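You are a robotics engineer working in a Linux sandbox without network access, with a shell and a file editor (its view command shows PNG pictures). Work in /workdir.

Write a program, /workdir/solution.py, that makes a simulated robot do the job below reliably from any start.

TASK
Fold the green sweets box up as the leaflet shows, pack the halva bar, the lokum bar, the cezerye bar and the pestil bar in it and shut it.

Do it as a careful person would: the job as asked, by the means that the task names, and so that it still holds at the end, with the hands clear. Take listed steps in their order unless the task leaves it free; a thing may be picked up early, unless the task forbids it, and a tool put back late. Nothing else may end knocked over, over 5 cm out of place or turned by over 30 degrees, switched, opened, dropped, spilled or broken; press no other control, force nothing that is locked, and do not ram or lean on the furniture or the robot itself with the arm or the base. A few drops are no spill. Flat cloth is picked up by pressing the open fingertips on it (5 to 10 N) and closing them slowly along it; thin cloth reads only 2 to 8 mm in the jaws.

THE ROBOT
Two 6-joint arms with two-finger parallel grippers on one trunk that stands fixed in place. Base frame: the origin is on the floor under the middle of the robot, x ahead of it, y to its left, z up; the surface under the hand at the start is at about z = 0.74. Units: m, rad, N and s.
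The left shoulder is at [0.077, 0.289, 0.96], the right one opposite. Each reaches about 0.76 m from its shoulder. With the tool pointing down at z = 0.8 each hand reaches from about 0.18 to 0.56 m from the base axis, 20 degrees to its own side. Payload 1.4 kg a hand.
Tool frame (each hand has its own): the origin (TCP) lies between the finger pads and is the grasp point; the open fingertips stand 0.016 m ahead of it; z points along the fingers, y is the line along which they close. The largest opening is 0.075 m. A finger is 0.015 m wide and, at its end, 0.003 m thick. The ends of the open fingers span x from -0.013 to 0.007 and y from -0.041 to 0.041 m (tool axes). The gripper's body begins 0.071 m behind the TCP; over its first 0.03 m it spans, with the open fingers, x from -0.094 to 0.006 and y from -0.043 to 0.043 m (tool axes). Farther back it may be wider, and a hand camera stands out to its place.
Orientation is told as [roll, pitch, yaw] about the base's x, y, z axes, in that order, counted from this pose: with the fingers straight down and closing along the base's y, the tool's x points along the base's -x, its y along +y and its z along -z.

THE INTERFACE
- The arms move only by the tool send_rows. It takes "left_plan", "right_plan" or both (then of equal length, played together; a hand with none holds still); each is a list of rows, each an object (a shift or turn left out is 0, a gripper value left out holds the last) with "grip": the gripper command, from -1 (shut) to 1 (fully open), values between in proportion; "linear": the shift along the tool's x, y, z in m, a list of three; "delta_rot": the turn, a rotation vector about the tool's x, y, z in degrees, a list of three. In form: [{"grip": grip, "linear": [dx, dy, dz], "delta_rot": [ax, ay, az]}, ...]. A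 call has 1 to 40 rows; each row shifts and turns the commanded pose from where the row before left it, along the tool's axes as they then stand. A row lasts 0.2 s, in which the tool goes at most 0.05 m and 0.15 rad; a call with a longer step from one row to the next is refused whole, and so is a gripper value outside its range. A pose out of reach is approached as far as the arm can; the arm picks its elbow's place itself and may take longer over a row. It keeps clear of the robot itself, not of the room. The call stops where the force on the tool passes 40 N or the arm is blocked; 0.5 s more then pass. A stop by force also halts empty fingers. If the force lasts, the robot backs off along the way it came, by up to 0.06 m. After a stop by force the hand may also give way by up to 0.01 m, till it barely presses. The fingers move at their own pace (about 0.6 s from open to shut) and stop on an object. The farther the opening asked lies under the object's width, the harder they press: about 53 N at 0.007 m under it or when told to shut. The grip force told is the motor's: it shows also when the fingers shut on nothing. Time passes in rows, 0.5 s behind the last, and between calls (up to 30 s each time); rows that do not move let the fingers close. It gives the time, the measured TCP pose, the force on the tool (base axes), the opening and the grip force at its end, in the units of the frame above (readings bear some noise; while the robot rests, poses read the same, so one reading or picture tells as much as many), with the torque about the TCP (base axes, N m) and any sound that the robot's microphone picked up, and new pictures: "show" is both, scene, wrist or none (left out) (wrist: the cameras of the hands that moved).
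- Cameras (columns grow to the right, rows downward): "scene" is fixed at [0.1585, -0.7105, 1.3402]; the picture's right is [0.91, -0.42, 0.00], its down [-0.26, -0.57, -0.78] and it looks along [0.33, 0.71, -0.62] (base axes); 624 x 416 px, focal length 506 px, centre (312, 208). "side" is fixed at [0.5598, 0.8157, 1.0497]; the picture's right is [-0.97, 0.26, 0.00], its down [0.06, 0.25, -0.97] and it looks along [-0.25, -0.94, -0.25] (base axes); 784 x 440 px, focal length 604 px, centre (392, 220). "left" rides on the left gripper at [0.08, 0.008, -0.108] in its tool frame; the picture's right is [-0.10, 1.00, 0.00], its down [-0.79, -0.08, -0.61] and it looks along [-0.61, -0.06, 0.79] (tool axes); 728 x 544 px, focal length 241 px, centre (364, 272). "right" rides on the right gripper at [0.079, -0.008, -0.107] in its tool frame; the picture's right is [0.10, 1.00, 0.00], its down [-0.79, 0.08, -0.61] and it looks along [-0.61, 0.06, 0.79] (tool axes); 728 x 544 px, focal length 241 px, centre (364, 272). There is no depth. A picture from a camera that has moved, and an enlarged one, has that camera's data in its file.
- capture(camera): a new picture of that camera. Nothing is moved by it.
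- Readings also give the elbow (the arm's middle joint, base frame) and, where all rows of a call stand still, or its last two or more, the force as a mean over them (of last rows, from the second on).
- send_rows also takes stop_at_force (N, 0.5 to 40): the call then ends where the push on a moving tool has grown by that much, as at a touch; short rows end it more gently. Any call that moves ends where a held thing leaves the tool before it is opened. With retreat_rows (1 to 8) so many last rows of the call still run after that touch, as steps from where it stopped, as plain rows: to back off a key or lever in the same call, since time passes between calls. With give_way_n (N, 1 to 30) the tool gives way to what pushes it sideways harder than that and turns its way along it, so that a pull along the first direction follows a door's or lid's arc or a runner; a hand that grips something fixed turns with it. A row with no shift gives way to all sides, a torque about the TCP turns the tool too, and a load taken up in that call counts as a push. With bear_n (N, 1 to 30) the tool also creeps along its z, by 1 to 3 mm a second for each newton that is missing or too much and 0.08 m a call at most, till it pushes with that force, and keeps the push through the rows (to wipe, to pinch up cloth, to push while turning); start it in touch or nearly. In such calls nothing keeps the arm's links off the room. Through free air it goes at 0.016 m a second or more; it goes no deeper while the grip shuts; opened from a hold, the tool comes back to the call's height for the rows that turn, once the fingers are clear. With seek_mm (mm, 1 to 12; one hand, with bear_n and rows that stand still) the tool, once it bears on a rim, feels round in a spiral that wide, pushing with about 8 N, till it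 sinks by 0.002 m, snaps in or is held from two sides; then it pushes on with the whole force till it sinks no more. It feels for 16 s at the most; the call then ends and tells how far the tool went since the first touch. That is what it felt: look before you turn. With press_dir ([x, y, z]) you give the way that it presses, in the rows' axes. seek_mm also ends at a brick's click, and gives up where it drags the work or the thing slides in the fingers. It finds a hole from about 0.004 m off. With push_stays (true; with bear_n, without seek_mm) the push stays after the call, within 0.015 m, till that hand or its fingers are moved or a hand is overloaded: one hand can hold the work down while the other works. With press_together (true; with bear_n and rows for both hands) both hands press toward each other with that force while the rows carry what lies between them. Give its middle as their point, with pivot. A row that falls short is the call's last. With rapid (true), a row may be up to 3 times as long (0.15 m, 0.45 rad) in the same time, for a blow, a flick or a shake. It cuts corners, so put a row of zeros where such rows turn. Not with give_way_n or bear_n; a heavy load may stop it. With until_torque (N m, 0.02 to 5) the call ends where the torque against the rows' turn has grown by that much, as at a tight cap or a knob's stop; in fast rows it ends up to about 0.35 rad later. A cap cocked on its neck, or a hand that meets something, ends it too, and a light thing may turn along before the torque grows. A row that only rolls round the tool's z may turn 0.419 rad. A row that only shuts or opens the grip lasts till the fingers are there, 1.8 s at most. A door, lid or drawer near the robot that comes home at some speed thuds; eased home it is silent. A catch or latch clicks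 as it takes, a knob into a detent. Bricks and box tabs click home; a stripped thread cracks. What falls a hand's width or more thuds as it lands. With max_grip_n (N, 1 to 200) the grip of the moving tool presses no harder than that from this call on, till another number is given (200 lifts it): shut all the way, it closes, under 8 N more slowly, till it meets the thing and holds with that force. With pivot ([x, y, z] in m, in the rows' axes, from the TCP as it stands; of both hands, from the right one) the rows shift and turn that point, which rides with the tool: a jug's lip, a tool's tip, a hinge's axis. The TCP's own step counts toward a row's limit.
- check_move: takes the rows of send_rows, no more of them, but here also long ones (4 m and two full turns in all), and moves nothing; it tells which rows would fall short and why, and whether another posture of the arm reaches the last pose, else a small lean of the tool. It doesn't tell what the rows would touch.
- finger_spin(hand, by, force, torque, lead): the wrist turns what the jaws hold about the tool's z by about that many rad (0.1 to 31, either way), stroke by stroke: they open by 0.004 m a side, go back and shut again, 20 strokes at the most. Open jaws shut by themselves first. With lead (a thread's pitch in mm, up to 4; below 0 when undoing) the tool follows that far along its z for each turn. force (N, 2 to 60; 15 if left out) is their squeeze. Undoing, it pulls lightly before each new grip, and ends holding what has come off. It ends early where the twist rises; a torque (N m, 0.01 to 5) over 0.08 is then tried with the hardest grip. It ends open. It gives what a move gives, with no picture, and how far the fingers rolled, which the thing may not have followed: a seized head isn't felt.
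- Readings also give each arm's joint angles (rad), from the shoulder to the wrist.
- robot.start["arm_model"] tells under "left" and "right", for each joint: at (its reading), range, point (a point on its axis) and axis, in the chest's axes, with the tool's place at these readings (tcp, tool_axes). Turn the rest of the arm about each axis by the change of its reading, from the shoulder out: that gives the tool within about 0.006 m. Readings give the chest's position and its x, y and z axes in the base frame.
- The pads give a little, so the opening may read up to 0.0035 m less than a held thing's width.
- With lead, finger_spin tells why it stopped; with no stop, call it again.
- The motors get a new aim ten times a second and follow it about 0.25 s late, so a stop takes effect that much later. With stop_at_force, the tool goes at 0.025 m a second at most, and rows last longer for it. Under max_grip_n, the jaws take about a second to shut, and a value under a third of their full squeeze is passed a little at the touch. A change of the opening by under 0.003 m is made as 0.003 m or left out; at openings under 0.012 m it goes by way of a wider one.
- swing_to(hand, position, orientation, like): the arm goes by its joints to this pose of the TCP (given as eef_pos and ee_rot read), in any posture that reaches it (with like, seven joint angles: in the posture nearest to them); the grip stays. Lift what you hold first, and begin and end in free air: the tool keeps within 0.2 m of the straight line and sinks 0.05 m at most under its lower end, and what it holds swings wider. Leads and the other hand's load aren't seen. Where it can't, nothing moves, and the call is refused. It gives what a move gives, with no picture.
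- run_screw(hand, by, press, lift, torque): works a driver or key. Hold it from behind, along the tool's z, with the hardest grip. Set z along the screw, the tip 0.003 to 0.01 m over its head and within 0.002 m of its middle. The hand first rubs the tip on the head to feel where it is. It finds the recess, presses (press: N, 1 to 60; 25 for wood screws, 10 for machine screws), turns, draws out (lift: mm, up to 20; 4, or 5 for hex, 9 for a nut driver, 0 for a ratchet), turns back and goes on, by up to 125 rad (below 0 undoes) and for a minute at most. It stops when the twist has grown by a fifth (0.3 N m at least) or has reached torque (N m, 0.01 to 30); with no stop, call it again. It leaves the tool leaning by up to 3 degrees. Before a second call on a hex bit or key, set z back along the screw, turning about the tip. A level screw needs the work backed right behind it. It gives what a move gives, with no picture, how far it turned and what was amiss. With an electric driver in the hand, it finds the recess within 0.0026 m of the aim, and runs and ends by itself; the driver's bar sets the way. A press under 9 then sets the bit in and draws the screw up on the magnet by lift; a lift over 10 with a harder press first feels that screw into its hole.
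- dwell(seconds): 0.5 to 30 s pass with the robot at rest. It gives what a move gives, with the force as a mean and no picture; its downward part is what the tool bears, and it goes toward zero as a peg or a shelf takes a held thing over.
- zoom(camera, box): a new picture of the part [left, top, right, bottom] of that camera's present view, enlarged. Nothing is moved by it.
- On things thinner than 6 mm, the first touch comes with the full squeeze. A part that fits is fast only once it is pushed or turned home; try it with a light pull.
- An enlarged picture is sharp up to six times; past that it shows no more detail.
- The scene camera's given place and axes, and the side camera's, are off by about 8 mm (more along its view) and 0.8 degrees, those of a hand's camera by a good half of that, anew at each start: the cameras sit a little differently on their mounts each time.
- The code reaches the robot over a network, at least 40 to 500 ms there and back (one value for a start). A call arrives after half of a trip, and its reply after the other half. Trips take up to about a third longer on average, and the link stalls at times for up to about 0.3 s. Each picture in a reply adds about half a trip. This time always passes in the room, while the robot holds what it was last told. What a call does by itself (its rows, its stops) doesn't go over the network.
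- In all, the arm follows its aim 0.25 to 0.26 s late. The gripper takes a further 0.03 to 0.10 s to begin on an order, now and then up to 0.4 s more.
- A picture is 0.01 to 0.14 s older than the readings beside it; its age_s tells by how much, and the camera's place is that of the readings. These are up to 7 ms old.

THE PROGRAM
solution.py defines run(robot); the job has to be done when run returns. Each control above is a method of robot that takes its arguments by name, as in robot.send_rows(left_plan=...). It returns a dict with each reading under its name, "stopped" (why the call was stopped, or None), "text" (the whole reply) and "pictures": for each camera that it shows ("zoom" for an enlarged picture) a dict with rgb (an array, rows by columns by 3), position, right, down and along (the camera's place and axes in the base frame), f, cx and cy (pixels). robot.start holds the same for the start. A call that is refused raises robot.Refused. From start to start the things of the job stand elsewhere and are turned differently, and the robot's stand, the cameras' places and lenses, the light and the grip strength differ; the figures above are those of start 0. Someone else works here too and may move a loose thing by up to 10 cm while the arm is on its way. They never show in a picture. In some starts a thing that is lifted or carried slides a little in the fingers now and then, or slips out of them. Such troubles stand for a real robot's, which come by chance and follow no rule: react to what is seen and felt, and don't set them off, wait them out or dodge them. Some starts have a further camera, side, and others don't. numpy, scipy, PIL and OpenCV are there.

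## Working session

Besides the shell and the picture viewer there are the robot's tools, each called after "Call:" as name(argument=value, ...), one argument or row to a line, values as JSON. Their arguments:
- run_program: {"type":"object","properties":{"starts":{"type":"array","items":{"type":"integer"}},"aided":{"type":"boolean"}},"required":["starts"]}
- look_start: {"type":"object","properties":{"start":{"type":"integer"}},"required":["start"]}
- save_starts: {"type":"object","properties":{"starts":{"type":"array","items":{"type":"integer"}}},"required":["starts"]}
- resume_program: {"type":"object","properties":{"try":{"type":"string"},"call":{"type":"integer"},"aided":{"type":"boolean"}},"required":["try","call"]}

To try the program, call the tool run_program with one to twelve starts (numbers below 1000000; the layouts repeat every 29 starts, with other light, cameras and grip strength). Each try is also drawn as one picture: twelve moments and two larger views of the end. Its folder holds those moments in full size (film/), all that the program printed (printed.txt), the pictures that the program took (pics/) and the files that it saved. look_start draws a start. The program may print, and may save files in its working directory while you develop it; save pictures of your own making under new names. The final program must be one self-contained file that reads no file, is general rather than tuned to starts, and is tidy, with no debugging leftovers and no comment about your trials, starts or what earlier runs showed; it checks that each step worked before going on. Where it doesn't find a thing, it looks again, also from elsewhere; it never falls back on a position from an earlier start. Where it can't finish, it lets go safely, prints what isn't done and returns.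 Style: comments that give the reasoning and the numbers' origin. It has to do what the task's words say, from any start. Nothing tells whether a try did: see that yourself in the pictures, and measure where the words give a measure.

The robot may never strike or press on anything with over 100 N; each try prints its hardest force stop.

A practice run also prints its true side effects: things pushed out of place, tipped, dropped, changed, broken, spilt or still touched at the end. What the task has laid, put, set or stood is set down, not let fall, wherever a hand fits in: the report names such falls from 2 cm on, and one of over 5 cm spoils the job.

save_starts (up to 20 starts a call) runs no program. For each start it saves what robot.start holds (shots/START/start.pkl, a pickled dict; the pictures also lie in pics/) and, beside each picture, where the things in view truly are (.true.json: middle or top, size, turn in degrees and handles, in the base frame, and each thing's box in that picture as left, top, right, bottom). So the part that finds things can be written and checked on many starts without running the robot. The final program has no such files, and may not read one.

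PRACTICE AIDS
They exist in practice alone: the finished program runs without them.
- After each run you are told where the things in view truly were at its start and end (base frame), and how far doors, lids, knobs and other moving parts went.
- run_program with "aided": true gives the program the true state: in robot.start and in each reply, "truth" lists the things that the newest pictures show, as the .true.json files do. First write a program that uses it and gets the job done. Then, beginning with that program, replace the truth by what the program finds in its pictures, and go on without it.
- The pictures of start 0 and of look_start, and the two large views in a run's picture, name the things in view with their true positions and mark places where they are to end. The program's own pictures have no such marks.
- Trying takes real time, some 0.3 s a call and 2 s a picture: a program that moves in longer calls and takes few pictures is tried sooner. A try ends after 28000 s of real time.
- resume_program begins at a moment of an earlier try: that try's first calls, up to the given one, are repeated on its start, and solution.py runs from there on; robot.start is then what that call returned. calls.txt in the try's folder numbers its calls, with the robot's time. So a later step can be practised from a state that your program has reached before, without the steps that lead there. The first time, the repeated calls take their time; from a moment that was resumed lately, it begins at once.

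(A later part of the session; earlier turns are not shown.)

```bash
cd /workdir; cat dev/see.py dev/dbg.py dev/x.py dev/full.py dev/res.py dev/e61.py
```

```text
# ---------------------------------------------------------------- finding things
def placed(points, poses):
    """Points (in a thing's axes, z from the table) at each of its poses x, y, yaw."""
    c, s = np.cos(np.radians(poses[:, 2:])), np.sin(np.radians(poses[:, 2:]))
    x, y, z = points.T
    return np.stack([poses[:, :1] + c * x - s * y, poses[:, 1:2] + s * x + c * y, TABLE + z + 0 * c], -1)

def search(score, middle, half, count):
    """The pose with the best score within a range, by sampling ever closer round the best few."""
    poses = middle + RNG.uniform(-1, 1, (count, 3)) * half
    spread = np.array(half) / count ** (1 / 3) * 2
    for keep in (30, 12, 6, 3, 2, 1):
        best = poses[np.argsort(-np.concatenate([score(poses[i:i + 2000]) for i in range(0, len(poses), 2000)]))[:keep]]
        poses = np.r_[best, np.repeat(best, 600 // keep, 0) + RNG.normal(0, 1, (600, 3)) * spread]
        spread = spread * 0.5
    return best[0], score(best)[0]

def sampled(view, image, P):
    """An image's values at points, and 0 where they are out of the picture."""
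    uv = view.project(P)[0].astype(np.float32)
    return cv2.remap(image, uv[..., 0], uv[..., 1], cv2.INTER_LINEAR, borderValue=0)

def unhidden(view):
    """1 where the picture shows no arm."""
    mask = np.ones(view.rgb.shape[:2], np.float32)
    centres, radii = view.balls
    uv, depth = view.project(centres)
    for c, d, r, far in zip(uv, depth, radii, np.linalg.norm(centres - view.pos, axis=1)):
        if d > r and far > r + 0.03:
            cv2.circle(mask, np.round(c).astype(int).tolist(), int(view.f * r * np.sqrt(far / d) / d) + 2, 0, -1)
    return mask

def find_box(box, views, half):
    """The box, folded as it is, moved within a range to where its silhouette lies nearest to that of the green in the pictures."""
    Rs, ts = frames = box.frames()
    rim = (ts[E_PANEL] + apply(Rs[E_PANEL], E_POINT + 0.002 * E_OUT))[::3]
    seen = []
    for v in views:
        green, shown = v.feat[..., 0] > 0.08, unhidden(v)
        far = sum(cv2.distanceTransform((~(m & (shown > 0))).astype(np.uint8), cv2.DIST_L2, 3) for m in (green, ~green))
        image = shown * (0.7 - np.minimum(far * np.linalg.norm(v.pos - box.pos) / v.f, 0.05) / 0.05)
        seen.append((v, image.astype(np.float32), (rim[first_hit(frames, v.pos, rim - v.pos)[1] < 0] - [*box.pos[:2], TABLE]) @ box.R))
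    def score(poses):
        return np.mean([sampled(v, image, placed(points, poses)).mean(1) for v, image, points in seen], 0)
    x, y, yaw = search(score, np.r_[box.pos[:2], box.yaw], half, 8000)[0]
    return Box([x, y, box.pos[2]], Rz(yaw), box.ang)

# Log red over green, log blue over green and log brightness, each less that of the table's wood, which takes out a camera's colour cast.
COLOURS = {'wood': (0, 0, -0.15), 'green': (-0.65, 0.2, -0.6), 'grey': (-0.17, 0.3, -0.9), 'halva': (-0.18, 0.25, 0.3),
           'lokum': (0.18, 0.41, -0.05), 'cezerye': (0.3, -0.3, -0.15), 'pestil': (0.06, 0.64, -0.75)}
BARS = ('halva', 'lokum', 'cezerye', 'pestil')
BAR = np.array([0.0425, 0.016, 0.0095])     # half sizes

def colours(view):
    """For each colour, how much each pixel belongs to it (0 where an arm is in the way)."""
    r, g, b = np.log(cv2.GaussianBlur(view.rgb.astype(np.float32), (0, 0), 0.7) + 6).transpose(2, 0, 1)
    hue = np.dstack([r - g, b - g, g])
    wood = hue[(np.abs(hue[..., 0] - 0.27) < 0.17) & (np.abs(hue[..., 1] + 0.5) < 0.27)]
    hue -= np.median(wood, 0) if len(wood) > 2000 else np.float32([0.21, -0.36, 4.9])
    far = np.array([np.square((hue - np.float32(c)) * np.float32([1, 1, 0.25])).sum(2) for c in COLOURS.values()])
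    near = np.exp((far.min(0) - far) / 0.015)
    return dict(zip(COLOURS, near / near.sum(0) * unhidden(view)))

def ring(a, b):
    """Points round a rectangle with these half sizes."""
    return np.array([(u * a, s * b) for s in (-1, 1) for u in np.linspace(-0.9, 0.9, 7)] + [(s * a, u * b) for s in (-1, 1) for u in (-0.7, -0.25, 0.25, 0.7)])

def level(points, z):
    return np.c_[points, np.full(len(points), z)]

def find_bar(name, views, middle=(0.42, 0.0), half=(0.36, 0.66), taken=()):
    """A bar's block and how well it matches (0 to 1): its colour just inside its outline, and table or card just outside."""
    images = []
    for v in views:
        c = v.colours = v.colours or colours(v)
        # Print and glare are as white as the halva's wrapper.
        own = c[name] + 0.5 * c['halva'] * (name != 'halva')
        images.append((own - c['wood'] - 0.5 * c['green'] - 0.3 * c['grey'], c['wood'] + c['green'] - own, c[name], sum(c.values())))
    inside, outside = ring(*BAR[:2] - 0.002), ring(*BAR[:2] + 0.003)
    points = np.concatenate([level(p, z) for p in (inside, outside) for z in (0.001, 2 * BAR[2])])
    def score(poses):
        P, total, shown = placed(points, poses), 0, 0
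        for v, (own, ground, _, seen) in zip(views, images):
            a, b = np.split(P, 2, 1)
            # A point beside the bar is hidden by it at one of the two heights at most.
            match = sampled(v, own, a).mean(1) + np.maximum(*np.split(sampled(v, ground, b), 2, 1)).mean(1)
            part = sampled(v, seen, P).mean(1)
            weight = part / np.linalg.norm(a[:, 0] - v.pos, axis=1) ** 2
            total, shown = total + weight * match / 2, shown + weight * part
        return total / (shown + 1.5) - sum(np.linalg.norm(poses[:, :2] - other[:2], axis=1) < 0.025 for other in taken)
    cells = np.stack(np.meshgrid(*[np.arange(m - h, m + h, 0.005) for m, h in zip(middle, half)], [TABLE + BAR[2]], indexing='ij'), -1)[:, :, 0]
    plan = sum(sampled(v, image[2], cells) for v, image in zip(views, images)) / (0.5 + sum(sampled(v, image[3], cells) for v, image in zip(views, images)))
    spots = cv2.GaussianBlur(plan, (0, 0), 2) - 2 * cv2.GaussianBlur(plan, (0, 0), 9)
    found = []
    for _ in range(5):
        i, j = np.unravel_index(spots.argmax(), spots.shape)
        spots[max(i - 6, 0):i + 7, max(j - 6, 0):j + 7] = -9
        found.append(search(score, np.r_[cells[i, j, :2], 0], (0.03, 0.03, 90), 1500))
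    (x, y, yaw), match = max(found, key=lambda f: f[1])
    return block((x, y, TABLE + BAR[2]), BAR, Rz(yaw)), match

SHEET = np.array([0.21, 0.149, 0.004])      # the leaflet is an A3 sheet that leans back on its stand at 60 degrees
def find_leaflet(views):
    """The leaflet's block and how well it matches: white along its margin, and wood before its foot and beside its lower corners."""
    def on_sheet(points):
        return level(np.array(points), 0) @ Rx(60).T + [0, 0, 0.003]
    margin = on_sheet([(x, 0.005) for x in np.linspace(-0.2, 0.2, 11)] + [(s * 0.205, y) for s in (-1, 1) for y in np.linspace(0.01, 0.29, 12)])
    beside = np.r_[[(x, -0.008, 0) for x in np.linspace(-0.2, 0.2, 11)], on_sheet([(s * 0.218, y) for s in (-1, 1) for y in np.linspace(0.01, 0.15, 8)])]
    images = []
    for v in views:
        c = v.colours = v.colours or colours(v)
        white = cv2.GaussianBlur(c['halva'] + 0.7 * c['grey'] - c['wood'], (0, 0), 2)
        images.append((white, cv2.GaussianBlur(c['wood'] - 0.5 * c['halva'], (0, 0), 2)))
    def score(poses):
        return np.mean([sampled(v, white, placed(margin, poses)).mean(1) + sampled(v, wood, placed(beside, poses)).mean(1) for v, (white, wood) in zip(views, images)], 0) / 2
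    (x, y, yaw), match = search(score, (0.62, 0, -90), (0.25, 0.4, 40), 20000)
    R = Rz(yaw) @ Rx(60)
    return block([x, y, TABLE + 0.003] + SHEET[1] * R[:, 1], SHEET, R), match

def snap(W, cameras):
    return [W.place_view(c, W.robot.capture(camera=c)['pictures'][c]) for c in cameras]

def crease_match(box, views, names, values):
    """How well the panels that ride on a crease match the pictures, for each of the `values` of the named creases."""
    moving, every = RIDES[NAMES.index(names[0])] > 0, 3 if len(names) > 1 else 1
    Rs, ts = box.frames()
    others, variants = (Rs, ts - 9 * moving[:, None] * UP), [box.with_(dict(zip(names, v))).frames() for v in values]
    k = np.flatnonzero(np.isin(E_PANEL, [NAMES.index(n) for n in names]))[::every]
    Rs, ts = (np.array(a)[:, E_PANEL[k]] for a in zip(*variants))
    inside, total = ts + apply(Rs, E_POINT[k] - 0.005 * E_OUT[k]), np.zeros(len(values))
    for v in views:
        e = visible_edges(v, others, np.flatnonzero(moving[E_PANEL])[::every], variants)
        off, w = find_edges(v, e, 0.004)
        total += np.bincount(e['variant'], w * np.exp(-(off / e['scale'] / 0.003) ** 2) - 0.3, len(values))
        # Where no other panel is behind or before it, the panel itself has to show green.
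        ray = inside - v.pos
        alone = first_hit(others, v.pos, ray.reshape(-1, 3))[1].reshape(len(values), -1) < 0
        total += np.sum(alone * np.abs(np.sum(Rs[..., 2] * ray, -1)) / np.linalg.norm(ray, axis=-1) * sampled(v, v.green, inside), 1)
    return total * every

SIDES = (('+', 1), ('-', -1))
EARS = ('fear+', 'fear-', 'bear+', 'bear-')
ROLL = ('front', 'top', 'inner')
# The angles at which each crease, or pair of them, may be found; a crease comes before those that ride on it.
SCANS = [((n,), np.arange(-60 if n in EARS else 0, 108, 3)[:, None]) for n in ('side+', 'side-', *EARS)]
CURLS = [(a / 4, a) for a in range(0, 90, 6)] + [(a, a) for a in range(12, 92, 6)] + [(a, 0) for a in range(12, 62, 7)] + [(55, 20), (55, 35), (40, 75), (60, 90)]
SCANS += [(ROLL, np.array([(a, *curl) for a in range(0, 92, 5) for curl in CURLS])), (('back', 'lid'), np.transpose(grid(*[range(0, 97, 4)] * 2)))]
SCANS += [((n,), np.arange(0, 108, 3)[:, None]) for n in ('flap', 'wing+', 'wing-')]

def rescan(W, views, best):
    """A fit only finds a crease near its guess, so one whose panels match badly is tried at all angles."""
    for names, values in SCANS if len(views) == len(W.cameras) and best.share > 0.25 else ():
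        moving = RIDES[NAMES.index(names[0])] > 0
        if W.free.issuperset(names) and best.good[moving].sum() < 0.7 * best.seen[moving].sum() + 5:
            values = np.r_[[[best.fitted.ang[n] for n in names]], values]
            match = np.concatenate([crease_match(best.fitted, best.views, names, part) for part in np.array_split(values, len(values) // 200 + 1)])
            found = values[match.argmax()]
            if match.max() > match[0] + 7 and np.abs(np.cumsum(found - values[0])).max() > 5:
                again = W.trial(views, [best.box.with_(dict(zip(names, found)))], WIDE if best.moved else FINE, best.moved)
                note('  SCAN', names, np.round(values[0]), found, round(match.max() - match[0]), round(again.score - best.score))
                best = again if again.score > best.score + 8 else best
    return best

def look(W, cameras, tries=({},)):
    """Update the state from new pictures; `tries` lists crease angles that the box may have. Gives the views."""
    views, guesses = snap(W, cameras), [W.box.with_(t) for t in tries]
    while True:
        first = W.trial(views, guesses)
        best = rescan(W, views, first)
        if best.share < 0.7:
            # The box may have been moved; a fit at another place has to be clearly better.
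            places = [find_box(g, views, (0.13, 0.13, 45)) for g in (first.box, guesses[-1])[:len(guesses)]]
            place = max((W.trial(views, [p], WIDE, 0.02) for p in places), key=lambda t: t.score).box
            moved = rescan(W, views, W.trial(views, [Box(place.pos, place.R, g.ang) for g in guesses] + [first.box], WIDE, 0.02))
            best = moved if moved.score > best.score + 0.08 * best.seen.sum() + 10 else best
            note('  SEARCH', 'moved' if best is moved else 'same', round(best.share, 2), round(moved.share, 2))
        if len(views) == len(W.cameras) or best.share > 0.45 and np.linalg.norm(best.box.pos + best.step[:3] - W.box.pos) < 0.015:
            break
        views += snap(W, [c for c in W.cameras if c not in cameras])
    if best.share < 0.3:
        raise Trouble('the box is not where it was')
    W.accept(best, views)
    looked(W, views, best)
    return views

def taken_by(W, name):
    """The places of the other bars."""
    return [W.things[n][0] for n in BARS if n != name and n in W.things] + [W.box.at(x, 3) for n, x in W.packed.items() if n != name]

def find_bars(W, views, names):
    """The halva comes last, since glare on another bar looks like it."""
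    for name in names:
        W.things.pop(name, None)
    for name in sorted(names, key=lambda n: n == 'halva'):
        bar, match = find_bar(name, views, taken=taken_by(W, name))
        note('  bar', name, mm(bar[0][:2], 0), round(float(match), 2))
        if match > 0.42:
            W.things[name] = bar

def overview(W, lean, x=0.3, y=0.3):
    """Pictures from high over each side of the table, with the fingers pointing forward by `lean` so that they hide less of it."""
    for h, s in sorted(zip(HANDS, (1, -1)), key=lambda o: o[1] * W.hands[o[0]].tip()[1]):
        travel(W, h, (np.array([x + 0.002 * lean, s * y, 0.97]), leaning(lean, 180, 180)), OPEN)

def calibrate(W, matches):
    """Find each camera's place on its hand from the fingertips in its picture; this takes a plain ground behind them."""
    for h, hand in W.hands.items():
        if matches[h] < 0.5:
            eye, match = find_eye(hand, W.robot.zoom(camera=h, box=[250, 200, 480, 372])['pictures']['zoom'])
            note('  eye', h, mm(eye - hand.mount[0]), round(float(match), 2))
            if match > matches[h]:
                hand.eye, matches[h] = (eye, hand.eye[1]), match

def survey(W):
    """Find the flat blank, the leaflet and the bars."""
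    matches, W.box = dict.fromkeys(HANDS, 0.3), Box((0.38, 0, TABLE + CARD / 2), np.eye(3))
    calibrate(W, matches)
    for x, y in ((0.3, 0.3), (0.27, 0.2), (0.3, 0.42)):
        overview(W, 0, x, y)
        calibrate(W, matches)
        views = snap(W, W.cameras)
        guesses = [find_box(Box((0.38, 0, TABLE + CARD / 2), Rz(yaw)), views, (0.25, 0.35, 50)) for yaw in (0, 90, 180, 270)]
        best = W.trial(views, guesses, (0.06, 0.045, 0.03) + WIDE, 0.05)
        note('  blank', round(best.share, 2))
        if best.share < 0.55:
            continue
        W.accept(best, views)
        looked(W, views, best)
        overview(W, 28, x, y)
        views += look(W, HANDS)
        leaflet, match = find_leaflet(views)
        note('  leaflet', mm(leaflet[0][:2], 0), round(float(match), 2))
        find_bars(W, views, BARS)
        if match > 0.3 and len(W.things) >= len(BARS):
            W.things['leaflet'] = leaflet
            # The table reaches at least as far as what lies on it.
            points = [W.box.at(*1000 * p, 0, n) for n in NAMES for p in PANELS[n]['outline']] + [W.things[n][0] for n in BARS]
            points += [leaflet[0] + s * SHEET[0] * leaflet[1][:, 0] for s in (-1, 1)]
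            W.table = cv2.convexHull(np.float32(points)[:, :2].copy())
            return
    raise Trouble('the blank, the leaflet or a bar was not found')
TRUE={'front wall':'front','wall top':'top','inner wall':'inner','back wall':'back','lid':'lid','lid flap':'flap','left side':'side-','right side':'side+','left front ear':'fear-','right front ear':'fear+','left back ear':'bear-','right back ear':'bear+','left lid wing':'wing-','right lid wing':'wing+'}
def true_box(truth,prev=None):
    T={t['name']:t for t in truth}
    b=T['green sweets box']; ang=dict(prev.ang) if prev else {}
    for n,t in T.items():
        if n[17:] in TRUE: ang[TRUE[n[17:]]]=t['now']
    B=Box([*b['centre'][:2],0.7415],Rz(b['yaw']),ang); B.tilt=b.get('tilt'); B.z=b['centre'][2]
    B.known=[TRUE[n[17:]] for n in T if n[17:] in TRUE]
    return B
def draw(box,view,name=None,extra=None,up=1):
    im=cv2.resize(view.rgb[:,:,::-1].copy(),None,fx=up,fy=up,interpolation=cv2.INTER_CUBIC)
    e=visible_edges(view,box.frames())
    off,w=find_edges(view,e,0.002)
    for uv,ww,o,sc in zip(e['uv'],w,off,e['scale']):
        cv2.circle(im,tuple(np.round(((uv+0.5)*up-0.5)*16).astype(int).tolist()),16,(0,255,255) if ww>0 and abs(o)<max(1,0.001*sc) else (0,0,255),-1,cv2.LINE_AA,4)
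    for P in (extra if extra is not None else []):
        uv=view.project(P)[0]; cv2.circle(im,tuple(np.round(((uv+0.5)*up-0.5)*16).astype(int).tolist()),32,(255,0,255),-1,cv2.LINE_AA,4)
    if name: cv2.imwrite(name,im)
    return im
def loadpic(f):
    import json
    p=json.load(open(f[:-4]+'.json')); p['rgb']=cv2.imread(f)[:,:,::-1].copy(); return p
LOG=open('log.txt','w')
def note(*a):
    print(*a,file=LOG,flush=True)
def mm(v,k=1): return np.round(np.asarray(v)*1000,k).tolist()
np.set_printoptions(suppress=True,linewidth=200)
class Counted:
    """dev: counts calls, keeps the truth of the last pictures"""
    def __init__(s,r,n=0): s.r,s.n,s.start,s.Refused,s.replies=r,n,r.start,r.Refused,[]
    def __getattr__(s,k):
        def f(**kw):
            s.n+=1; r=getattr(s.r,k)(**kw)
            s.latest=r
            if k=='capture': s.replies=s.replies[-5:]+[(s.n,kw['camera'],r)]
            return r
        return f
def freeze(W):
    d={k:v for k,v in W.__dict__.items() if k not in('robot','hands','fixed','box','last','play')}; d['rng']=RNG.bit_generator.state
    d['box']=(W.box.pos,W.box.R,W.box.ang); d['fixed']={c:(v.pos,v.R,v.f,v.c,v.size) for c,v in W.fixed.items()}
    d['hands']={h:{**H.__dict__,'chain':H.chain.__dict__} for h,H in W.hands.items()}
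    return copy.deepcopy(d)
def thaw(d,robot=None):
    d=copy.deepcopy(d)
    def mk(cls,dd):
        o=cls.__new__(cls); o.__dict__.update(dd); return o
    W=mk(World,d); W.robot=robot; W.last=getattr(robot,'start',None); W.box=Box(*d['box'])
    W.fixed={c:mk(View,dict(pos=v[0],R=v[1],f=v[2],c=v[3],size=v[4],_feat=None)) for c,v in d['fixed'].items()}
    W.hands={h:mk(Hand,{'extra':np.zeros(3),**H,'chain':mk(Chain,H['chain'])}) for h,H in d['hands'].items()}
    W.cameras=[*HANDS,*W.fixed]; W.__dict__.update({**dict(free=set(),clicks=0,packed={},tries=Counter(),tried=[],slipped=False),**W.__dict__})
    return W
def save(W,tag):
    pickle.dump((freeze(W),W.robot.n),open(f'state_{W.robot.n:04d}.pkl','wb')); note('STEP',tag,'call',W.robot.n,'t',round(W.last['t']),'real',round(time.time()-T0),'cpu',round(time.process_time()))
T0=time.time()
def begun(W,name):
    if W.robot: save(W,f'{name} #{W.tries[name]}')
    if W.robot and time.time()-T0>LIMIT[0]: raise Trouble('real time')
LIMIT=[4800]
def peek(W):
    if not W.robot: return
    T=known_truth([W.robot.capture(camera=c) for c in W.fixed])
    if T is not None: note('  PEEK',W.robot.n,' '.join(f'{k} {T.ang[k]:.0f}' for k in HINGES if k in T.known and k[1:4]!='ear'),T.tilt)
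TR=open('trace.pkl','wb')
_took=World.took
def took(W,r):
    _took(W,r); T=known_truth([r])
    pickle.dump(dict(n=W.robot.n,t=r['t'],box=(W.box.pos,W.box.R),true=None if T is None else (T.pos,T.R,{k:T.ang[k] for k in T.known},T.tilt),
        hands={h:dict(pose=H.true(),aim=H.true(H.aim),push=H.push,width=H.width,force=H.force,grip=r[h+'_grip_force']) for h,H in W.hands.items()}),TR); TR.flush()
    return r
World.took=took
def load(robot,path):
    d,n=pickle.load(open(path,'rb'))
    if 'rng' in d: RNG.bit_generator.state=d['rng']
    return thaw(d,Counted(robot,n))
def known_truth(replies):
    T=None; kn=set()
    for r in replies:
        if 'truth' in r:
            try: T=true_box(r['truth'],T); kn|=set(T.known)
            except KeyError: pass
    if T is not None: T.known=kn
    return T
_look=look
def look(W,cameras,tries=({},)):
    pickle.dump((freeze(W),list(cameras),list(tries)),open(f'look_{W.robot.n+1:04d}.pkl','wb'))
    return _look(W,cameras,tries)
def looked(W,views,best):
    rs=W.robot.replies[-len(views):]; T=known_truth([r[2] for r in rs]); b=W.box
    head='look',rs[0][0],''.join(v.camera[0] for v in views),f'{best.good.sum()}/{best.seen.sum()}'
    if T is None: note(*head,mm(b.pos,0),round(b.yaw),' '.join(f'{k} {v:.0f}' for k,v in b.ang.items() if abs(v)>1.5 and len(views)>1))
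    else:
        note(*head,'off',mm(b.pos-T.pos,0),round((b.yaw-T.yaw+180)%360-180),' '.join(f'{k} {b.ang[k]:.0f}/{T.ang[k]:.0f}' for k in HINGES if k in T.known and abs(b.ang[k]-T.ang[k])>3))
        pickle.dump((T.pos,T.R,{k:T.ang[k] for k in T.known}),open(f'true_{rs[0][0]:04d}.pkl','wb'))
NS=[0]; TRACE=[0]; BRIEF=[0]
def trace(W,h,keys,every=1,**options):
    H=W.hands[h]
    for n in range(0,len(keys),every):
        ok=_move(W,h,keys[n:n+every],**options); G=W.last[h+'_grip_force']
        r=W.robot.zoom(camera=h,box=[164,120,564,420]); cv2.imwrite(f's_{NS[0]:03d}.png',r['pictures']['zoom']['rgb'][:,:,::-1]); NS[0]+=1
        T=known_truth([r]); p,R=H.true(); pa,Ra=H.true(H.aim)
        tips=[np.round(W.box.local(p+R@(TIP+[0,s*H.width/2,0])),1).tolist() for s in(-1,1)]
        if NS[0]%TRACE[0]==0: note(' s',NS[0]-1,h[0],*np.round(tips).tolist()[:1+(H.width>0.002)],f'w{H.width*1000:.0f}','lag',np.round((pa+Ra@TIP-p-R@TIP)@W.box.R*1000).tolist(),'P',np.round(H.push[:3]@W.box.R).tolist(),
             '' if T is None else ' '.join(f'{k} {T.ang[k]:.0f}' for k in HINGES if k in T.known and abs(T.ang[k]-W.box.ang[k])>2)+f' {mm((T.pos-W.box.pos)[:2]@W.box.R[:2,:2],0)} {T.tilt}')
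        if not ok and not W.slipped: break
    return ok
_move=move
def move(W,h,keys,**options):
    return trace(W,h,keys,**options) if TRACE[0] else _move(W,h,keys,**options)
def run(robot):
    try: run2(robot)
    except Exception:
        import traceback; note(''.join(l for l in traceback.format_exc().splitlines(True) if '^^' not in l)[-700:])
MOST_TRIES=7
def run2(robot):
    W=World(Counted(robot))
    try:
        survey(W); work(W); note('DONE')
    except Trouble as e: note('GIVE UP',e)
    clear_hands(W); save(W,'end'); peek(W); print(dict(W.tries))
def resumed(robot,cands):
    """the saved state whose robot time is that of this start"""
    for d,n in cands:
        m=re.search(rf'call {n} t (\d+)',open(f'/workdir/runs/{d}/log.txt').read())
        if abs(int(m[1])-robot.start['t'])<8: return d,load(robot,f'/workdir/runs/{d}/state_{n:04d}.pkl')
def go(W,until=None,most=30):
    global begun
    b0=begun; n=[0]
    def begun(W,name):
        n[0]+=1
        if until and re.match(until,name) or n[0]>most: raise Trouble('enough')
        b0(W,name)
    try: work(W); note('DONE')
    except Trouble as e: note('GIVE UP',e)
    begun=b0
MOST_TRIES=8
LIMIT[0]=5400
def run2(robot):
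    global tuck_stroke
    W=World(Counted(robot))
    if int(abs(robot.start['left_eef_pos'][0])*1e4)%3==0:
        note('SABOTAGE'); t0=tuck_stroke
        def tuck_stroke(box,bent=118): return t0(box,bent if W.tries['shut']>1 else 50)
    try:
        survey(W); work(W); note('DONE')
    except Trouble as e: note('GIVE UP',e)
    clear_hands(W); save(W,'end'); peek(W); print(dict(W.tries))
```

```bash
cd /workdir; cat dev/model.py dev/kin.py
```

```text
# ---------------------------------------------------------------- the blank
CARD = 0.003
def _mirror(half):
    return half + [(-x, y) for x, y in reversed(half)]
def _panels():
    P = {}
    def add(name, parent, pivot, axis, outline):
        P[name] = dict(parent=parent, pivot=np.array([*pivot, 0.]) / 1000, axis=np.array([*axis, 0.]),
                       outline=np.array(outline, float) / 1000)
    add('base', None, (0, 0), (1, 0), _mirror([(96.5, -66.6), (96.5, -63.1), (96.5, 63.1), (96.5, 66.6)]))
    add('front', 'base', (0, -66.6), (-1, 0), _mirror([(96.5, -66.6), (98, -73), (98, -111.5), (93.5, -111.5)]))
    add('top', 'front', (0, -111.5), (-1, 0), _mirror([(93.5, -111.5), (93.5, -118.3)]))
    add('inner', 'top', (0, -118.3), (-1, 0), _mirror([(93.5, -118.3), (90, -159.9), (70.7, -159.9), (68, -162.9), (38, -162.9), (35.2, -159.9)]))
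    add('back', 'base', (0, 66.6), (1, 0), _mirror([(96.5, 66.6), (96.5, 111.5), (92.5, 111.5)]))
    add('lid', 'back', (0, 111.5), (1, 0), _mirror([(92.5, 111.5), (92.5, 118.4), (92.5, 227.4), (92.5, 234.5), (87.3, 234.5)]))
    add('flap', 'lid', (0, 234.5), (1, 0), _mirror([(87.3, 234.5), (75.5, 271)]))
    for tag, s in (('+', 1), ('-', -1)):
        def side(points):
            return [(s * x, y) for x, y in points]
        add('side' + tag, 'base', (s * 96.5, 0), (0, -s), side([(96.5, -63.1), (100.5, -63.1), (139.2, -63.1), (141.5, -63.1), (141.5, 63.1), (139.2, 63.1), (100.5, 63.1), (96.5, 63.1)]))
        add('fear' + tag, 'side' + tag, (0, -63.1), (-1, 0), side([(100.5, -63.1), (139.2, -63.1), (139.2, -100.8), (129.2, -120.6), (100.5, -120.6)]))
        add('bear' + tag, 'side' + tag, (0, 63.1), (1, 0), side([(100.5, 63.1), (139.2, 63.1), (139.2, 95.3), (129.7, 114.6), (100.5, 114.6)]))
        add('wing' + tag, 'lid', (s * 91.8, 0), (0, -s), side([(92.5, 118.4), (99.5, 119.6), (106, 123.5), (114.7, 132.8), (121.6, 143), (129.1, 158), (129.1, 213), (92.5, 227.4)]))
    return P
PANELS = _panels()
NAMES = list(PANELS)
HINGES = NAMES[1:]
SLOTS = [np.array([(s * 35, -57.3), (s * 72, -57.3), (s * 72, -62.6), (s * 35, -62.6)]) / 1000 for s in (1, -1)]

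def _edges(step=0.005):
    """Sample points on the outlines: panel, place, tangent, outward normal, cut (True) or crease."""
    rows = []
    rings = [(i, PANELS[n]['outline'], 1) for i, n in enumerate(NAMES)] + [(0, s, -1) for s in SLOTS]
    keys = [set() for _ in NAMES]
    for i, ring, _ in rings:
        for a, b in zip(ring, np.roll(ring, -1, 0)):
            keys[i].add(frozenset((tuple(a), tuple(b))))
    for i, ring, sense in rings:
        nxt = np.roll(ring, -1, 0)
        sense *= np.sign(np.sum(ring[:, 0] * nxt[:, 1] - ring[:, 1] * nxt[:, 0]))
        for a, b in zip(ring, nxt):
            length = np.linalg.norm(b - a)
            if length < 0.0055:
                continue
            t = (b - a) / length
            other = [j for j in range(len(NAMES)) if j != i and frozenset((tuple(a), tuple(b))) in keys[j]]
            n = max(1, int(length / step))
            for u in (np.arange(n) + 0.5) / n:
                rows.append((i, *(a + u * (b - a)), *t, sense * t[1], -sense * t[0], other[0] if other else -1))
    rows = np.array(rows)
    z = np.zeros((len(rows), 1))
    return rows[:, 0].astype(int), np.c_[rows[:, 1:3], z], np.c_[rows[:, 3:5], z], np.c_[rows[:, 5:7], z], rows[:, 7].astype(int)
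E_PANEL, E_POINT, E_TAN, E_OUT, E_OTHER = _edges()

def _label_map():
    lab = np.full((1000, 640), -1, np.int16)
    for i, n in enumerate(NAMES):
        cv2.fillPoly(lab, [np.round((PANELS[n]['outline'] + [0.16, 0.2]) * 2000 * 16).astype(np.int32)], i, shift=4)
    for s in SLOTS:
        cv2.fillPoly(lab, [np.round((s + [0.16, 0.2]) * 2000 * 16).astype(np.int32)], -1, shift=4)
    return lab
LABELS = _label_map()

def axis_turn(axis, angle):
    x, y, z = axis
    K = np.array([[0, -z, y], [z, 0, -x], [-y, x, 0]])
    return np.eye(3) + np.sin(angle) * K + (1 - np.cos(angle)) * K @ K

class Box:
    """Pose of the floor panel (its mid-plane) and the 14 crease angles in degrees."""
    def __init__(self, pos, R, angles=None):
        self.pos, self.R = np.array(pos, float), np.array(R, float)
        self.ang = dict.fromkeys(HINGES, 0.0)
        self.ang.update(angles or {})
    def copy(self, **angles):
        return Box(self.pos, self.R, {**self.ang, **angles})
    def with_(self, angles):
        return Box(self.pos, self.R, {**self.ang, **angles})
    @property
    def yaw(self):
        return np.degrees(np.arctan2(self.R[1, 0], self.R[0, 0]))
    def frames(self):
        Rs, ts = [self.R], [self.pos]
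        for n in HINGES:
            p = PANELS[n]
            j = NAMES.index(p['parent'])
            Q = axis_turn(p['axis'], np.radians(self.ang[n]))
            Rs.append(Rs[j] @ Q)
            ts.append(ts[j] + Rs[j] @ (p['pivot'] - Q @ p['pivot']))
        return np.array(Rs), np.array(ts)
    def at(self, x, y, z=0.0, panel='base'):
        """Base-frame place of a point given in mm in the flat blank's axes, riding on a panel."""
        Rs, ts = self.frames()
        i = NAMES.index(panel)
        return ts[i] + Rs[i] @ (np.array([x, y, z]) / 1000)
    def local(self, P):
        return (np.asarray(P) - self.pos) @ self.R * 1000

def first_hit(frames, eye, rays):
    """For rays from eye: the parameter and the panel of the nearest hit (inf and -1 for none)."""
    best, who = np.full(len(rays), np.inf), np.full(len(rays), -1)
    for i, (R, t) in enumerate(zip(*frames)):
        o, d = (eye - t) @ R, rays @ R
        with np.errstate(divide='ignore', invalid='ignore'):
            s = np.nan_to_num(-o[2] / d[:, 2], nan=-1, posinf=-1, neginf=-1)
        ij = np.clip((o[:2] + s[:, None] * d[:, :2] + [0.16, 0.2]) * 2000 + 0.5, 0, [639, 999]).astype(int)
        hit = (LABELS[ij[:, 1], ij[:, 0]] == i) & (s > 0) & (s < best)
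        best[hit], who[hit] = s[hit], i
    return best, who

class View:
    """A picture with its camera; R's columns are the camera's right, down and along."""
    def __init__(self, pic):
        self.rgb = np.asarray(pic['rgb'])
        self.pos = np.array(pic['position'], float)
        self.R = Rot.from_matrix(np.array([pic['right'], pic['down'], pic['along']], float).T).as_matrix()
        self.f, self.c = float(pic['f']), np.array([pic['cx'], pic['cy']], float) - 0.5
        self.size = np.array(self.rgb.shape[1::-1])
        self._feat, self.colours, self.balls = None, None, (np.zeros((0, 3)), np.zeros(0))
    def hidden(self, P):
        """Whether an arm is in the way of each point."""
        c, r = self.balls[0] - self.pos, self.balls[1] + 0.003
        far = np.linalg.norm(c, axis=1) > r + 0.03
        c, r, d = c[far], r[far], np.linalg.norm(P - self.pos, axis=1, keepdims=True)
        along = (P - self.pos) / d @ c.T
        return np.any((along > 0) & (along < d) & (np.sum(c * c, 1) - along ** 2 < r * r), 1)
    def project(self, P):
        q = (np.asarray(P) - self.pos) @ self.R
        return self.c + self.f * q[..., :2] / np.maximum(q[..., 2:], 1e-3), q[..., 2]
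    def rays(self, uv):
        uv = np.asarray(uv, float)
        return np.concatenate([(uv - self.c) / self.f, np.ones(uv.shape[:-1] + (1,))], -1) @ self.R.T
    def on_plane(self, uv, z):
        d = self.rays(uv)
        return self.pos + d * ((z - self.pos[2]) / d[..., 2:])
    @property
    def feat(self):
        """Per pixel: greenness (card about 0.25, wood under -0.05, grey 0) and log brightness."""
        if self._feat is None:
            im = cv2.GaussianBlur(self.rgb.astype(np.float32), (0, 0), 0.7)
            r, g, b = im[..., 0], im[..., 1], im[..., 2]
            green = np.minimum(g - r, 2 * (g - b) + 0.15 * g) / (g + r + 12)
            self._feat = np.dstack([green, np.log(g + 6)])
        return self._feat
    def sample(self, uv):
        uv = uv.astype(np.float32)
        return cv2.remap(self.feat, uv[..., 0], uv[..., 1], cv2.INTER_LINEAR, borderMode=cv2.BORDER_REPLICATE)

def visible_edges(view, frames, k=np.arange(len(E_PANEL)), variants=None):
    """The outline samples k that the view can see past the panels at `frames`, each on the card's face that looks
    at the camera. With `variants`, a list of frames, the samples are taken on each of these."""
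    Rs, ts = map(np.array, zip(*(variants or [frames])))
    variant, k = np.repeat(np.arange(len(Rs)), len(k)), np.tile(k, len(Rs))
    panel, outward, cut = E_PANEL[k], E_OUT[k], E_OTHER[k] < 0
    R, t = Rs[variant, panel], ts[variant, panel]
    ray = t + apply(R, E_POINT[k]) - view.pos
    ray /= np.linalg.norm(ray, axis=1, keepdims=True)
    facing = -np.sum(R[:, :, 2] * ray, 1)
    flat = E_POINT[k] + np.sign(facing)[:, None] * [0, 0, CARD / 2]
    P, outward = t + apply(R, flat), apply(R, outward)
    uv, depth = view.project(P)
    tan = view.project(P + 0.001 * apply(R, E_TAN[k]))[0] - uv
    normal = np.c_[tan[:, 1], -tan[:, 0]] / (np.linalg.norm(tan, axis=1, keepdims=True) + 1e-9)
    normal *= np.sign(np.sum(normal * (view.project(P + 0.001 * outward)[0] - uv), 1))[:, None]
    ok = (depth > 0.03) & (np.abs(facing) > 0.1) & np.all((uv > 3) & (uv < view.size - 4), 1)
    # A crease counts only where it is a silhouette: its two panels show opposite faces.
    ok &= cut | (facing * np.sum(Rs[variant, E_OTHER[k], :, 2] * ray, 1) > 0)
    s, who = first_hit(frames, view.pos, (P - 0.0015 * outward - view.pos)[ok])
    ok[ok] = ((s > 0.995) | (who == panel[ok])) & ~view.hidden(P[ok])
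    uv, normal, px_per_m = uv[ok], normal[ok], view.f / depth[ok]
    behind = first_hit(frames, view.pos, view.rays(uv + normal * (0.0022 * px_per_m)[:, None]))[1]
    # Where the cut side of the card shows, it is a brown line even against green.
    cut_shows = (cut * np.maximum(0, -np.sum(outward * ray, 1)))[ok] * CARD * px_per_m
    return dict(k=k[ok], variant=variant[ok], flat=flat[ok], uv=uv, normal=normal, scale=px_per_m, behind=behind, cut=cut_shows)

def find_edges(view, e, reach):
    """Along each sample's normal, the nearest clear end of the green face within reach (m)."""
    n = len(e['k'])
    if n == 0:
        return np.zeros(0), np.zeros(0)
    half = np.maximum(reach * e['scale'], 3.0)
    N = int(np.clip(half.max(), 6, 60))
    step = np.maximum(half / N, 0.5)
    s = np.arange(-N - 3, N + 4)[None] * step[:, None]
    uv = e['uv'][:, None] + s[..., None] * e['normal'][:, None]
    tan = np.c_[-e['normal'][:, 1], e['normal'][:, 0]][:, None] * np.maximum(1, 0.0007 * e['scale'])[:, None, None]
    F = (view.sample(uv) + view.sample(uv + tan) + view.sample(uv - tan)) / 3
    g, lum = F[..., 0], F[..., 1]
    inner, outer = (g[:, 1:-5] + g[:, :-6]) / 2, np.minimum(g[:, 5:-1], g[:, 6:])
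    drop = (g[:, 1:-5] + g[:, 2:-4] - g[:, 4:-2] - g[:, 5:-1]) / 2
    shade = np.abs(lum[:, 1:-5] + lum[:, 2:-4] - lum[:, 4:-2] - lum[:, 5:-1]) / 2
    on_green = ((e['behind'] >= 0) & (e['cut'] < 1.0))[:, None]
    score = np.where(on_green, np.maximum(drop, 0.4 * shade * (outer > 0.1)), drop) * (inner > 0.1)
    s = s[:, 3:-3]
    score *= (np.abs(s) <= half[:, None]) & np.all((uv > 0) & (uv < view.size - 1), 2)[:, 3:-3]
    peak = np.zeros_like(score, bool)
    peak[:, 1:-1] = (score[:, 1:-1] >= score[:, :-2]) & (score[:, 1:-1] > score[:, 2:]) & (score[:, 1:-1] > 0.04)
    j = np.clip(np.argmax(peak * np.minimum(score, 0.15) * (1.2 - np.abs(s) / half[:, None]), 1), 1, score.shape[1] - 2)
    i = np.arange(n)
    a, b, c = score[i, j - 1], score[i, j], score[i, j + 1]
    offset = s[i, j] + step * np.clip(0.5 * (a - c) / np.minimum(a - 2 * b + c, -1e-6), -0.5, 0.5)
    return offset, peak[i, j] * np.minimum(1, b / 0.12)

# ---------------------------------------------------------------- arm kinematics
JOINTS = [0, 1, 3, 4, 5, 6]
class Chain:
    """The six turning joints of one arm, from robot.start['arm_model']."""
    def __init__(self, start, hand):
        m = start['arm_model'][hand]
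        chest = np.array(start['chest position'], float)
        self.q0 = np.array(m['at'])[JOINTS]
        self.lo, self.hi = np.array(m['range'])[JOINTS].T
        self.point = np.array(m['point'])[JOINTS] + chest
        self.axis = np.array(m['axis'])[JOINTS]
        self.axis /= np.linalg.norm(self.axis, axis=1, keepdims=True)
        self.tcp = np.array(m['tcp']) + chest
        self.R = Rot.from_matrix(np.array(m['tool_axes']).T).as_matrix()
        # With all joints at zero the arm stands upright, which gives the link lengths.
        p, R, points, axes = self.links(np.zeros(6))
        wrist = np.array([points[5, 0], points[4, 1], points[4, 2]])
        self.side = np.sign(axes[0, 2])
        self.foot, self.shoulder, self.wrist = points[0], points[1], (wrist - p) @ R
        fore = points[3] - points[2]
        self.lengths = points[2, 2] - points[1, 2], np.hypot(fore[0], fore[2]), wrist[2] - points[3, 2]
        self.crook = np.arctan2(fore[0], fore[2])
    def links(self, q):
        """The tool's place and axes, and a point on each joint's axis and that axis, for (arrays of) joint angles."""
        R, t, points, axes = np.tile(np.eye(3), q.shape[:-1] + (1, 1)), np.zeros(q.shape[:-1] + (3,)), [], []
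        for j, (p, a) in enumerate(zip(self.point, self.axis)):
            points.append(R @ p + t)
            axes.append(R @ a)
            Q = axis_turn(a, (q - self.q0)[..., j, None, None])
            R, t = R @ Q, t + apply(R, p - Q @ p)
        return R @ self.tcp + t, R @ self.R, np.stack(points, -2), np.stack(axes, -2)
    def fk(self, q):
        return self.links(q)[:2]
    def jac(self, q):
        p, R, points, axes = self.links(q)
        return p, R, np.concatenate([np.cross(axes, p[..., None, :] - points), axes], -1).swapaxes(-1, -2)
    def loaded(self, q, push):
        """The command at which the soft joints, standing at q, exert a force and torque."""
        return q + apply(self.jac(q)[2].swapaxes(-1, -2), push) / STIFF
    def ik(self, p, R):
        """Joint angles for (arrays of) poses in closed form, the room to the nearest joint limit or
        to a stretched elbow (rad, below 0: out of reach), and elbow, wrist hinge and wrist."""
        upper, fore, hand = self.lengths
        wrist = p + R @ self.wrist
        d = wrist - self.foot
        yaw = np.arctan2(d[..., 1], d[..., 0])
        out = np.stack([np.cos(yaw), np.sin(yaw), 0 * yaw], -1)
        across, up = np.cross(UP, out), 0 * out + UP
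        def dot(a, b):
            return np.sum(a * b, -1)
        def ray(angle):
            return np.sin(angle)[..., None] * out + np.cos(angle)[..., None] * up
        x, y, z = R[..., 0], R[..., 1], R[..., 2]
        pitch = np.arctan2(dot(z, out), z[..., 2]) % (2 * np.pi)
        q5 = np.arccos(np.clip(self.side * dot(z, across), -1, 1))
        q6 = np.arctan2(-self.side * dot(y, ray(pitch + np.pi / 2)), dot(x, ray(pitch + np.pi / 2)))
        hinge = wrist - hand * ray(pitch)
        shoulder = self.foot * [1, 1, 0] + (self.shoulder[0] - self.foot[0]) * out + self.shoulder[2] * up
        a, b = dot(hinge - shoulder, out), (hinge - shoulder)[..., 2]
        cos = (a * a + b * b - upper ** 2 - fore ** 2) / (2 * upper * fore)
        bend = np.arccos(np.clip(cos, -1, 1))
        q2 = np.arctan2(a, b) - np.arctan2(fore * np.sin(bend), upper + fore * np.cos(bend))
        q3 = bend - self.crook
        q = np.stack([self.side * yaw, q2, q3, pitch - q2 - q3, q5, q6], -1)
        room = np.minimum(np.minimum(q - self.lo, self.hi - q).min(-1), np.minimum(bend - 0.35, 4 * (0.94 - cos) + 0.1))
        room = np.minimum(room, np.sin(q5) - 0.35)
        return q, room, np.stack([shoulder + upper * ray(q2), hinge, wrist, wrist - 0.07 * ray(pitch + np.pi / 2), shoulder,
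                                  hinge - 0.19 * ray(q2 + q3)], -2)
UP = np.array([0.0, 0.0, 1.0])
STIFF = np.array([80., 80., 80., 10., 10., 10.])

# ---------------------------------------------------------------- shapes for keeping clear
def _finger_balls():
    """Balls (x, y from the pad, z, radius; mm) that fill one finger, a triangular plate."""
    balls = []
    for z, x0, x1, r in ((14.6, -4, 4.8, 1.4), (11, -7.5, 4.8, 1.7), (6, -11.5, 4.8, 2.2), (0, -16, 4.5, 2.8), (-8, -22, 4.5, 3.6),
                         (-17, -29, 4.5, 4.5), (-28, -38, 4, 6), (-41, -50, 2, 9), (-58, -80, -1, 14)):
        for x in np.linspace(x0, x1, int((x1 - x0) / (1.6 * r + 4)) + 2):
            balls.append((x, r + 0.05 * (16 - z), z, r))
    return balls + [(x, 26, -66, 10) for x in (-84, -60, -36, -14, 2)]
FINGER = np.array(_finger_balls()) / 1000
PALM = np.array([(x, y, -88, 19) for x in (-80, -56, -32, -8) for y in (-30, 0, 30)]
                + [(-44, 0, z, 32) for z in (-110, -135, -160, -185)] + [(-82, 0, -112, 20)]
                + [(x, 0, -126, 8) for x in (0, 20, 40, 60)] + [(90, 0, -120, 21)]) / 1000

def hand_balls(opening):
    f = FINGER + [0, opening / 2, 0, 0]
    return np.r_[f, f * [1, -1, 1, 1], PALM]

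NO_LOAD = np.tile(PALM[12], (3, 1))

def arm_balls(p, R, joints, opening, load=NO_LOAD):
    """Centres (poses x balls x 3) and radii of the hand, what it carries, the wrist and the forearm."""
    b = np.r_[hand_balls(opening), load]
    elbow, hinge, wrist, motor, shoulder, kink = joints.transpose(1, 0, 2)
    arm = np.stack([wrist, (wrist + motor) / 2, motor, (motor + hinge) / 2] + [hinge + u * (kink - hinge) for u in (0, 0.25, 0.5, 0.75, 1)]
                   + [(kink + elbow) / 2] + [elbow + u * (shoulder - elbow) for u in (0, 0.2, 0.4, 0.6)], 1)
    return np.concatenate([p[:, None] + b[:, :3] @ R.transpose(0, 2, 1), arm], 1), np.r_[b[:, 3], ARM_RADII]

def block_gap(centres, radii, block):
    """Distance of each ball from a block given by its middle, axes and half sizes."""
    middle, R, half = block
    d = np.abs((centres - middle) @ R) - half
    return np.linalg.norm(np.maximum(d, 0), axis=-1) + np.minimum(d.max(-1), 0) - radii

def ball_gap(a, ra, b, rb):
    """Least distance between two sets of balls, for each pose."""
    d2 = np.sum(a * a, -1)[:, :, None] + np.sum(b * b, -1)[:, None] - 2 * a @ b.transpose(0, 2, 1)
    return (np.sqrt(np.maximum(d2, 0)) - ra[:, None] - rb).min((1, 2))
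def block(middle, half, R=np.eye(3)):
    return np.array(middle, float), R, np.array(half, float)
TRUNK = {'plate': block((0, 0, 0.835), (0.155, 0.45, 0.048)), 'column': block((0, 0, 0.4), (0.137, 0.16, 0.4)), 'post': block((0, 0, 1.2), (0.04, 0.04, 0.35)),
         'left': block((0.07, 0.3, 0.94), (0.06, 0.06, 0.07)), 'right': block((0.07, -0.3, 0.94), (0.06, 0.06, 0.07))}
ARM_RADII = np.array([36, 36, 41, 42, 51, 46, 46, 50, 54, 58, 62, 54, 50, 50]) / 1000
ARM_BALLS = len(ARM_RADII)
```

```bash
cd /workdir; ls runs | tail -15; cat dev/sum.py dev/st.py dev/tk.py; python3 dev/st.py 100_start94 ' (lift|shut|raise)' | cut -c1-190
```

```text
097_start76
098_start61
099_start69
100_start101
100_start104
100_start106
100_start107
100_start61
100_start62
100_start66
100_start87
100_start89
100_start94
100_start96
100_start97
import sys,glob,re
for d in sorted(glob.glob(f'/workdir/runs/{sys.argv[1]}_start*'),key=lambda d:int(d.split('start')[1])):
    L=open(d+'/log.txt').read(); P=open(d+'/printed.txt').read().strip().split('\n')[-1]
    try: T={k:v for k,v in eval(P).items() if v>1}
    except Exception: T=P
    print(d.split('/')[-1],'SAB' if 'SABOTAGE' in L else '','DONE' if 'DONE' in L else re.findall('GIVE UP.*|Traceback',L),T,re.findall(r'STEP end call (\d+) t (\d+) real (\d+)',L),re.findall(r'PEEK \d+(.*)',L)[-1:])
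import sys,re
# one line per step: name, READY, events, estimate changes and errors
for d in sys.argv[1].split(','):
    L=open(f'/workdir/runs/{d}/log.txt').read().split('STEP ')[1:]; prev={}; out=[]
    for b in L:
        ls=b.split('\n'); name=ls[0].split(' call ')[0]; call=ls[0].split(' call ')[1].split()[0]; o=[]; now=None; err=''
        for l in ls[1:]:
            w=l.split()
            if not w: continue
            if w[0]=='READY': o.append(w[1][0]+w[3])
            elif w[0]=='SLIDE': o.append('S')
            elif w[0] in('BAIL','STOP','SHORT','RESYNC'): o.append(w[0]+(w[1] if w[0]=='BAIL' else ''))
            elif w[0] in('TROUBLE','CLICKS','GIVE','PACK','near','grip','laid','PEEK','tucked','MISS','TUCK','DONE','Traceback','out','bar') or 'Error' in w[0]: o.append('<'+re.sub(r'\.0\b|(?<=,) ','',' '.join(w))[:90]+'>')
            elif w[0]=='SEARCH' and w[1]=='moved': o.append('MOVED')
            elif w[0]=='now': t=l.split(']')[1].split(); now=dict(zip(t[1::2],map(int,t[2::2])))
            elif w[0]=='look' and len(w[2])>1: err=' '.join(f'{a} {b}/{c}' for a,b,c in re.findall(r'([a-z+-]+) (-?\d+)/(-?\d+)',l.split(']')[-1]) if abs(int(b)-int(c))>5)
        ch=''
        if now is not None:
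            ch=' '.join(f'{k} {now.get(k,0)}' for k in sorted(set(now)|set(prev)) if abs(now.get(k,0)-prev.get(k,0))>3 or k==name.split()[0]); prev=now
        o=[x for i,x in enumerate(o) if i==0 or x!=o[i-1]]
        out.append(f'{call} {name}: {" ".join(o)} > {ch}'+(f' !{err}' if err else ''))
    pat=sys.argv[2] if len(sys.argv)>2 else '.'
    print('==',d); print('\n'.join(l for l in out if re.search(pat,l.split(':')[0])))
import pickle,numpy as np,re,sys
d,k=sys.argv[1],sys.argv[2]; f=open(f'/workdir/runs/{d}/trace.pkl','rb'); R=[]
while True:
    try: R.append(pickle.load(f))
    except EOFError: break
TIP=np.array([0,0,0.016]); L=open(f'/workdir/runs/{d}/log.txt').read()
m=re.search(rf'STEP shut #{k}.*?READY (\w+).*?tucked lag.*?PEEK (\d+)',L,re.S); h,n=m[1],int(m[2]); g='left' if h=='right' else 'right'
def s(v): return ','.join(str(int(round(x))) for x in v)
last=None
for r in R:
    if n-int(sys.argv[3])<=r['n']<=n+int(sys.argv[4]):
        bp,bR=r['box']; T=r['true']; o=[]
        for a in h,g:
            H=r['hands'][a]; p,Q=H['pose']; pa,Qa=H['aim']; o+=[s(((p+Q@TIP-bp)@bR*1000)[1:]),'lag',s(((pa+Qa@TIP-p-Q@TIP)@bR*1000)[1:]),'P',s((H['push'][:3]@bR)[1:]),'|']
        t=' '.join(f'{T[2][c]:.0f}' if c in T[2] else '?' for c in('back','lid','flap'))+' dy '+s(((bp-T[0])@bR*1000)[1:2]) if T else ''
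        if t!=last: print(r['n'],*o,t)
        last=t
== 100_start94
1181 lift #1: N-9 <TROUBLE out of reach> > 
1187 lift #2: N-9 <TROUBLE out of reach> > 
1193 lift #3: N-9 <TROUBLE out of reach> > 
1199 lift #4: S r1.15 r0.09 <TROUBLE no way for the holding hand> > 
1225 lift #5: r0.05 <TROUBLE no way for the holding hand> > 
1232 lift #6: S r1.2 r0.37 RESYNC > back 22 lid 4 wing+ 84 !wing+ 84/90
1287 raise #1: l0.89 MOVED > back 51 lid 16 !wing+ 84/90
1333 shut #1: l0.94 <TUCK 1.01 180> <MISS 3.1> <tucked lag [0,1,-1] [-1. -4.1 -3.6]> <PEEK 1380 front 89 top 86 inner 93 back 91 lid 72 flap 128 wing+ 90 wing- 91 0> <PEEK 1398 front 89 top 
```

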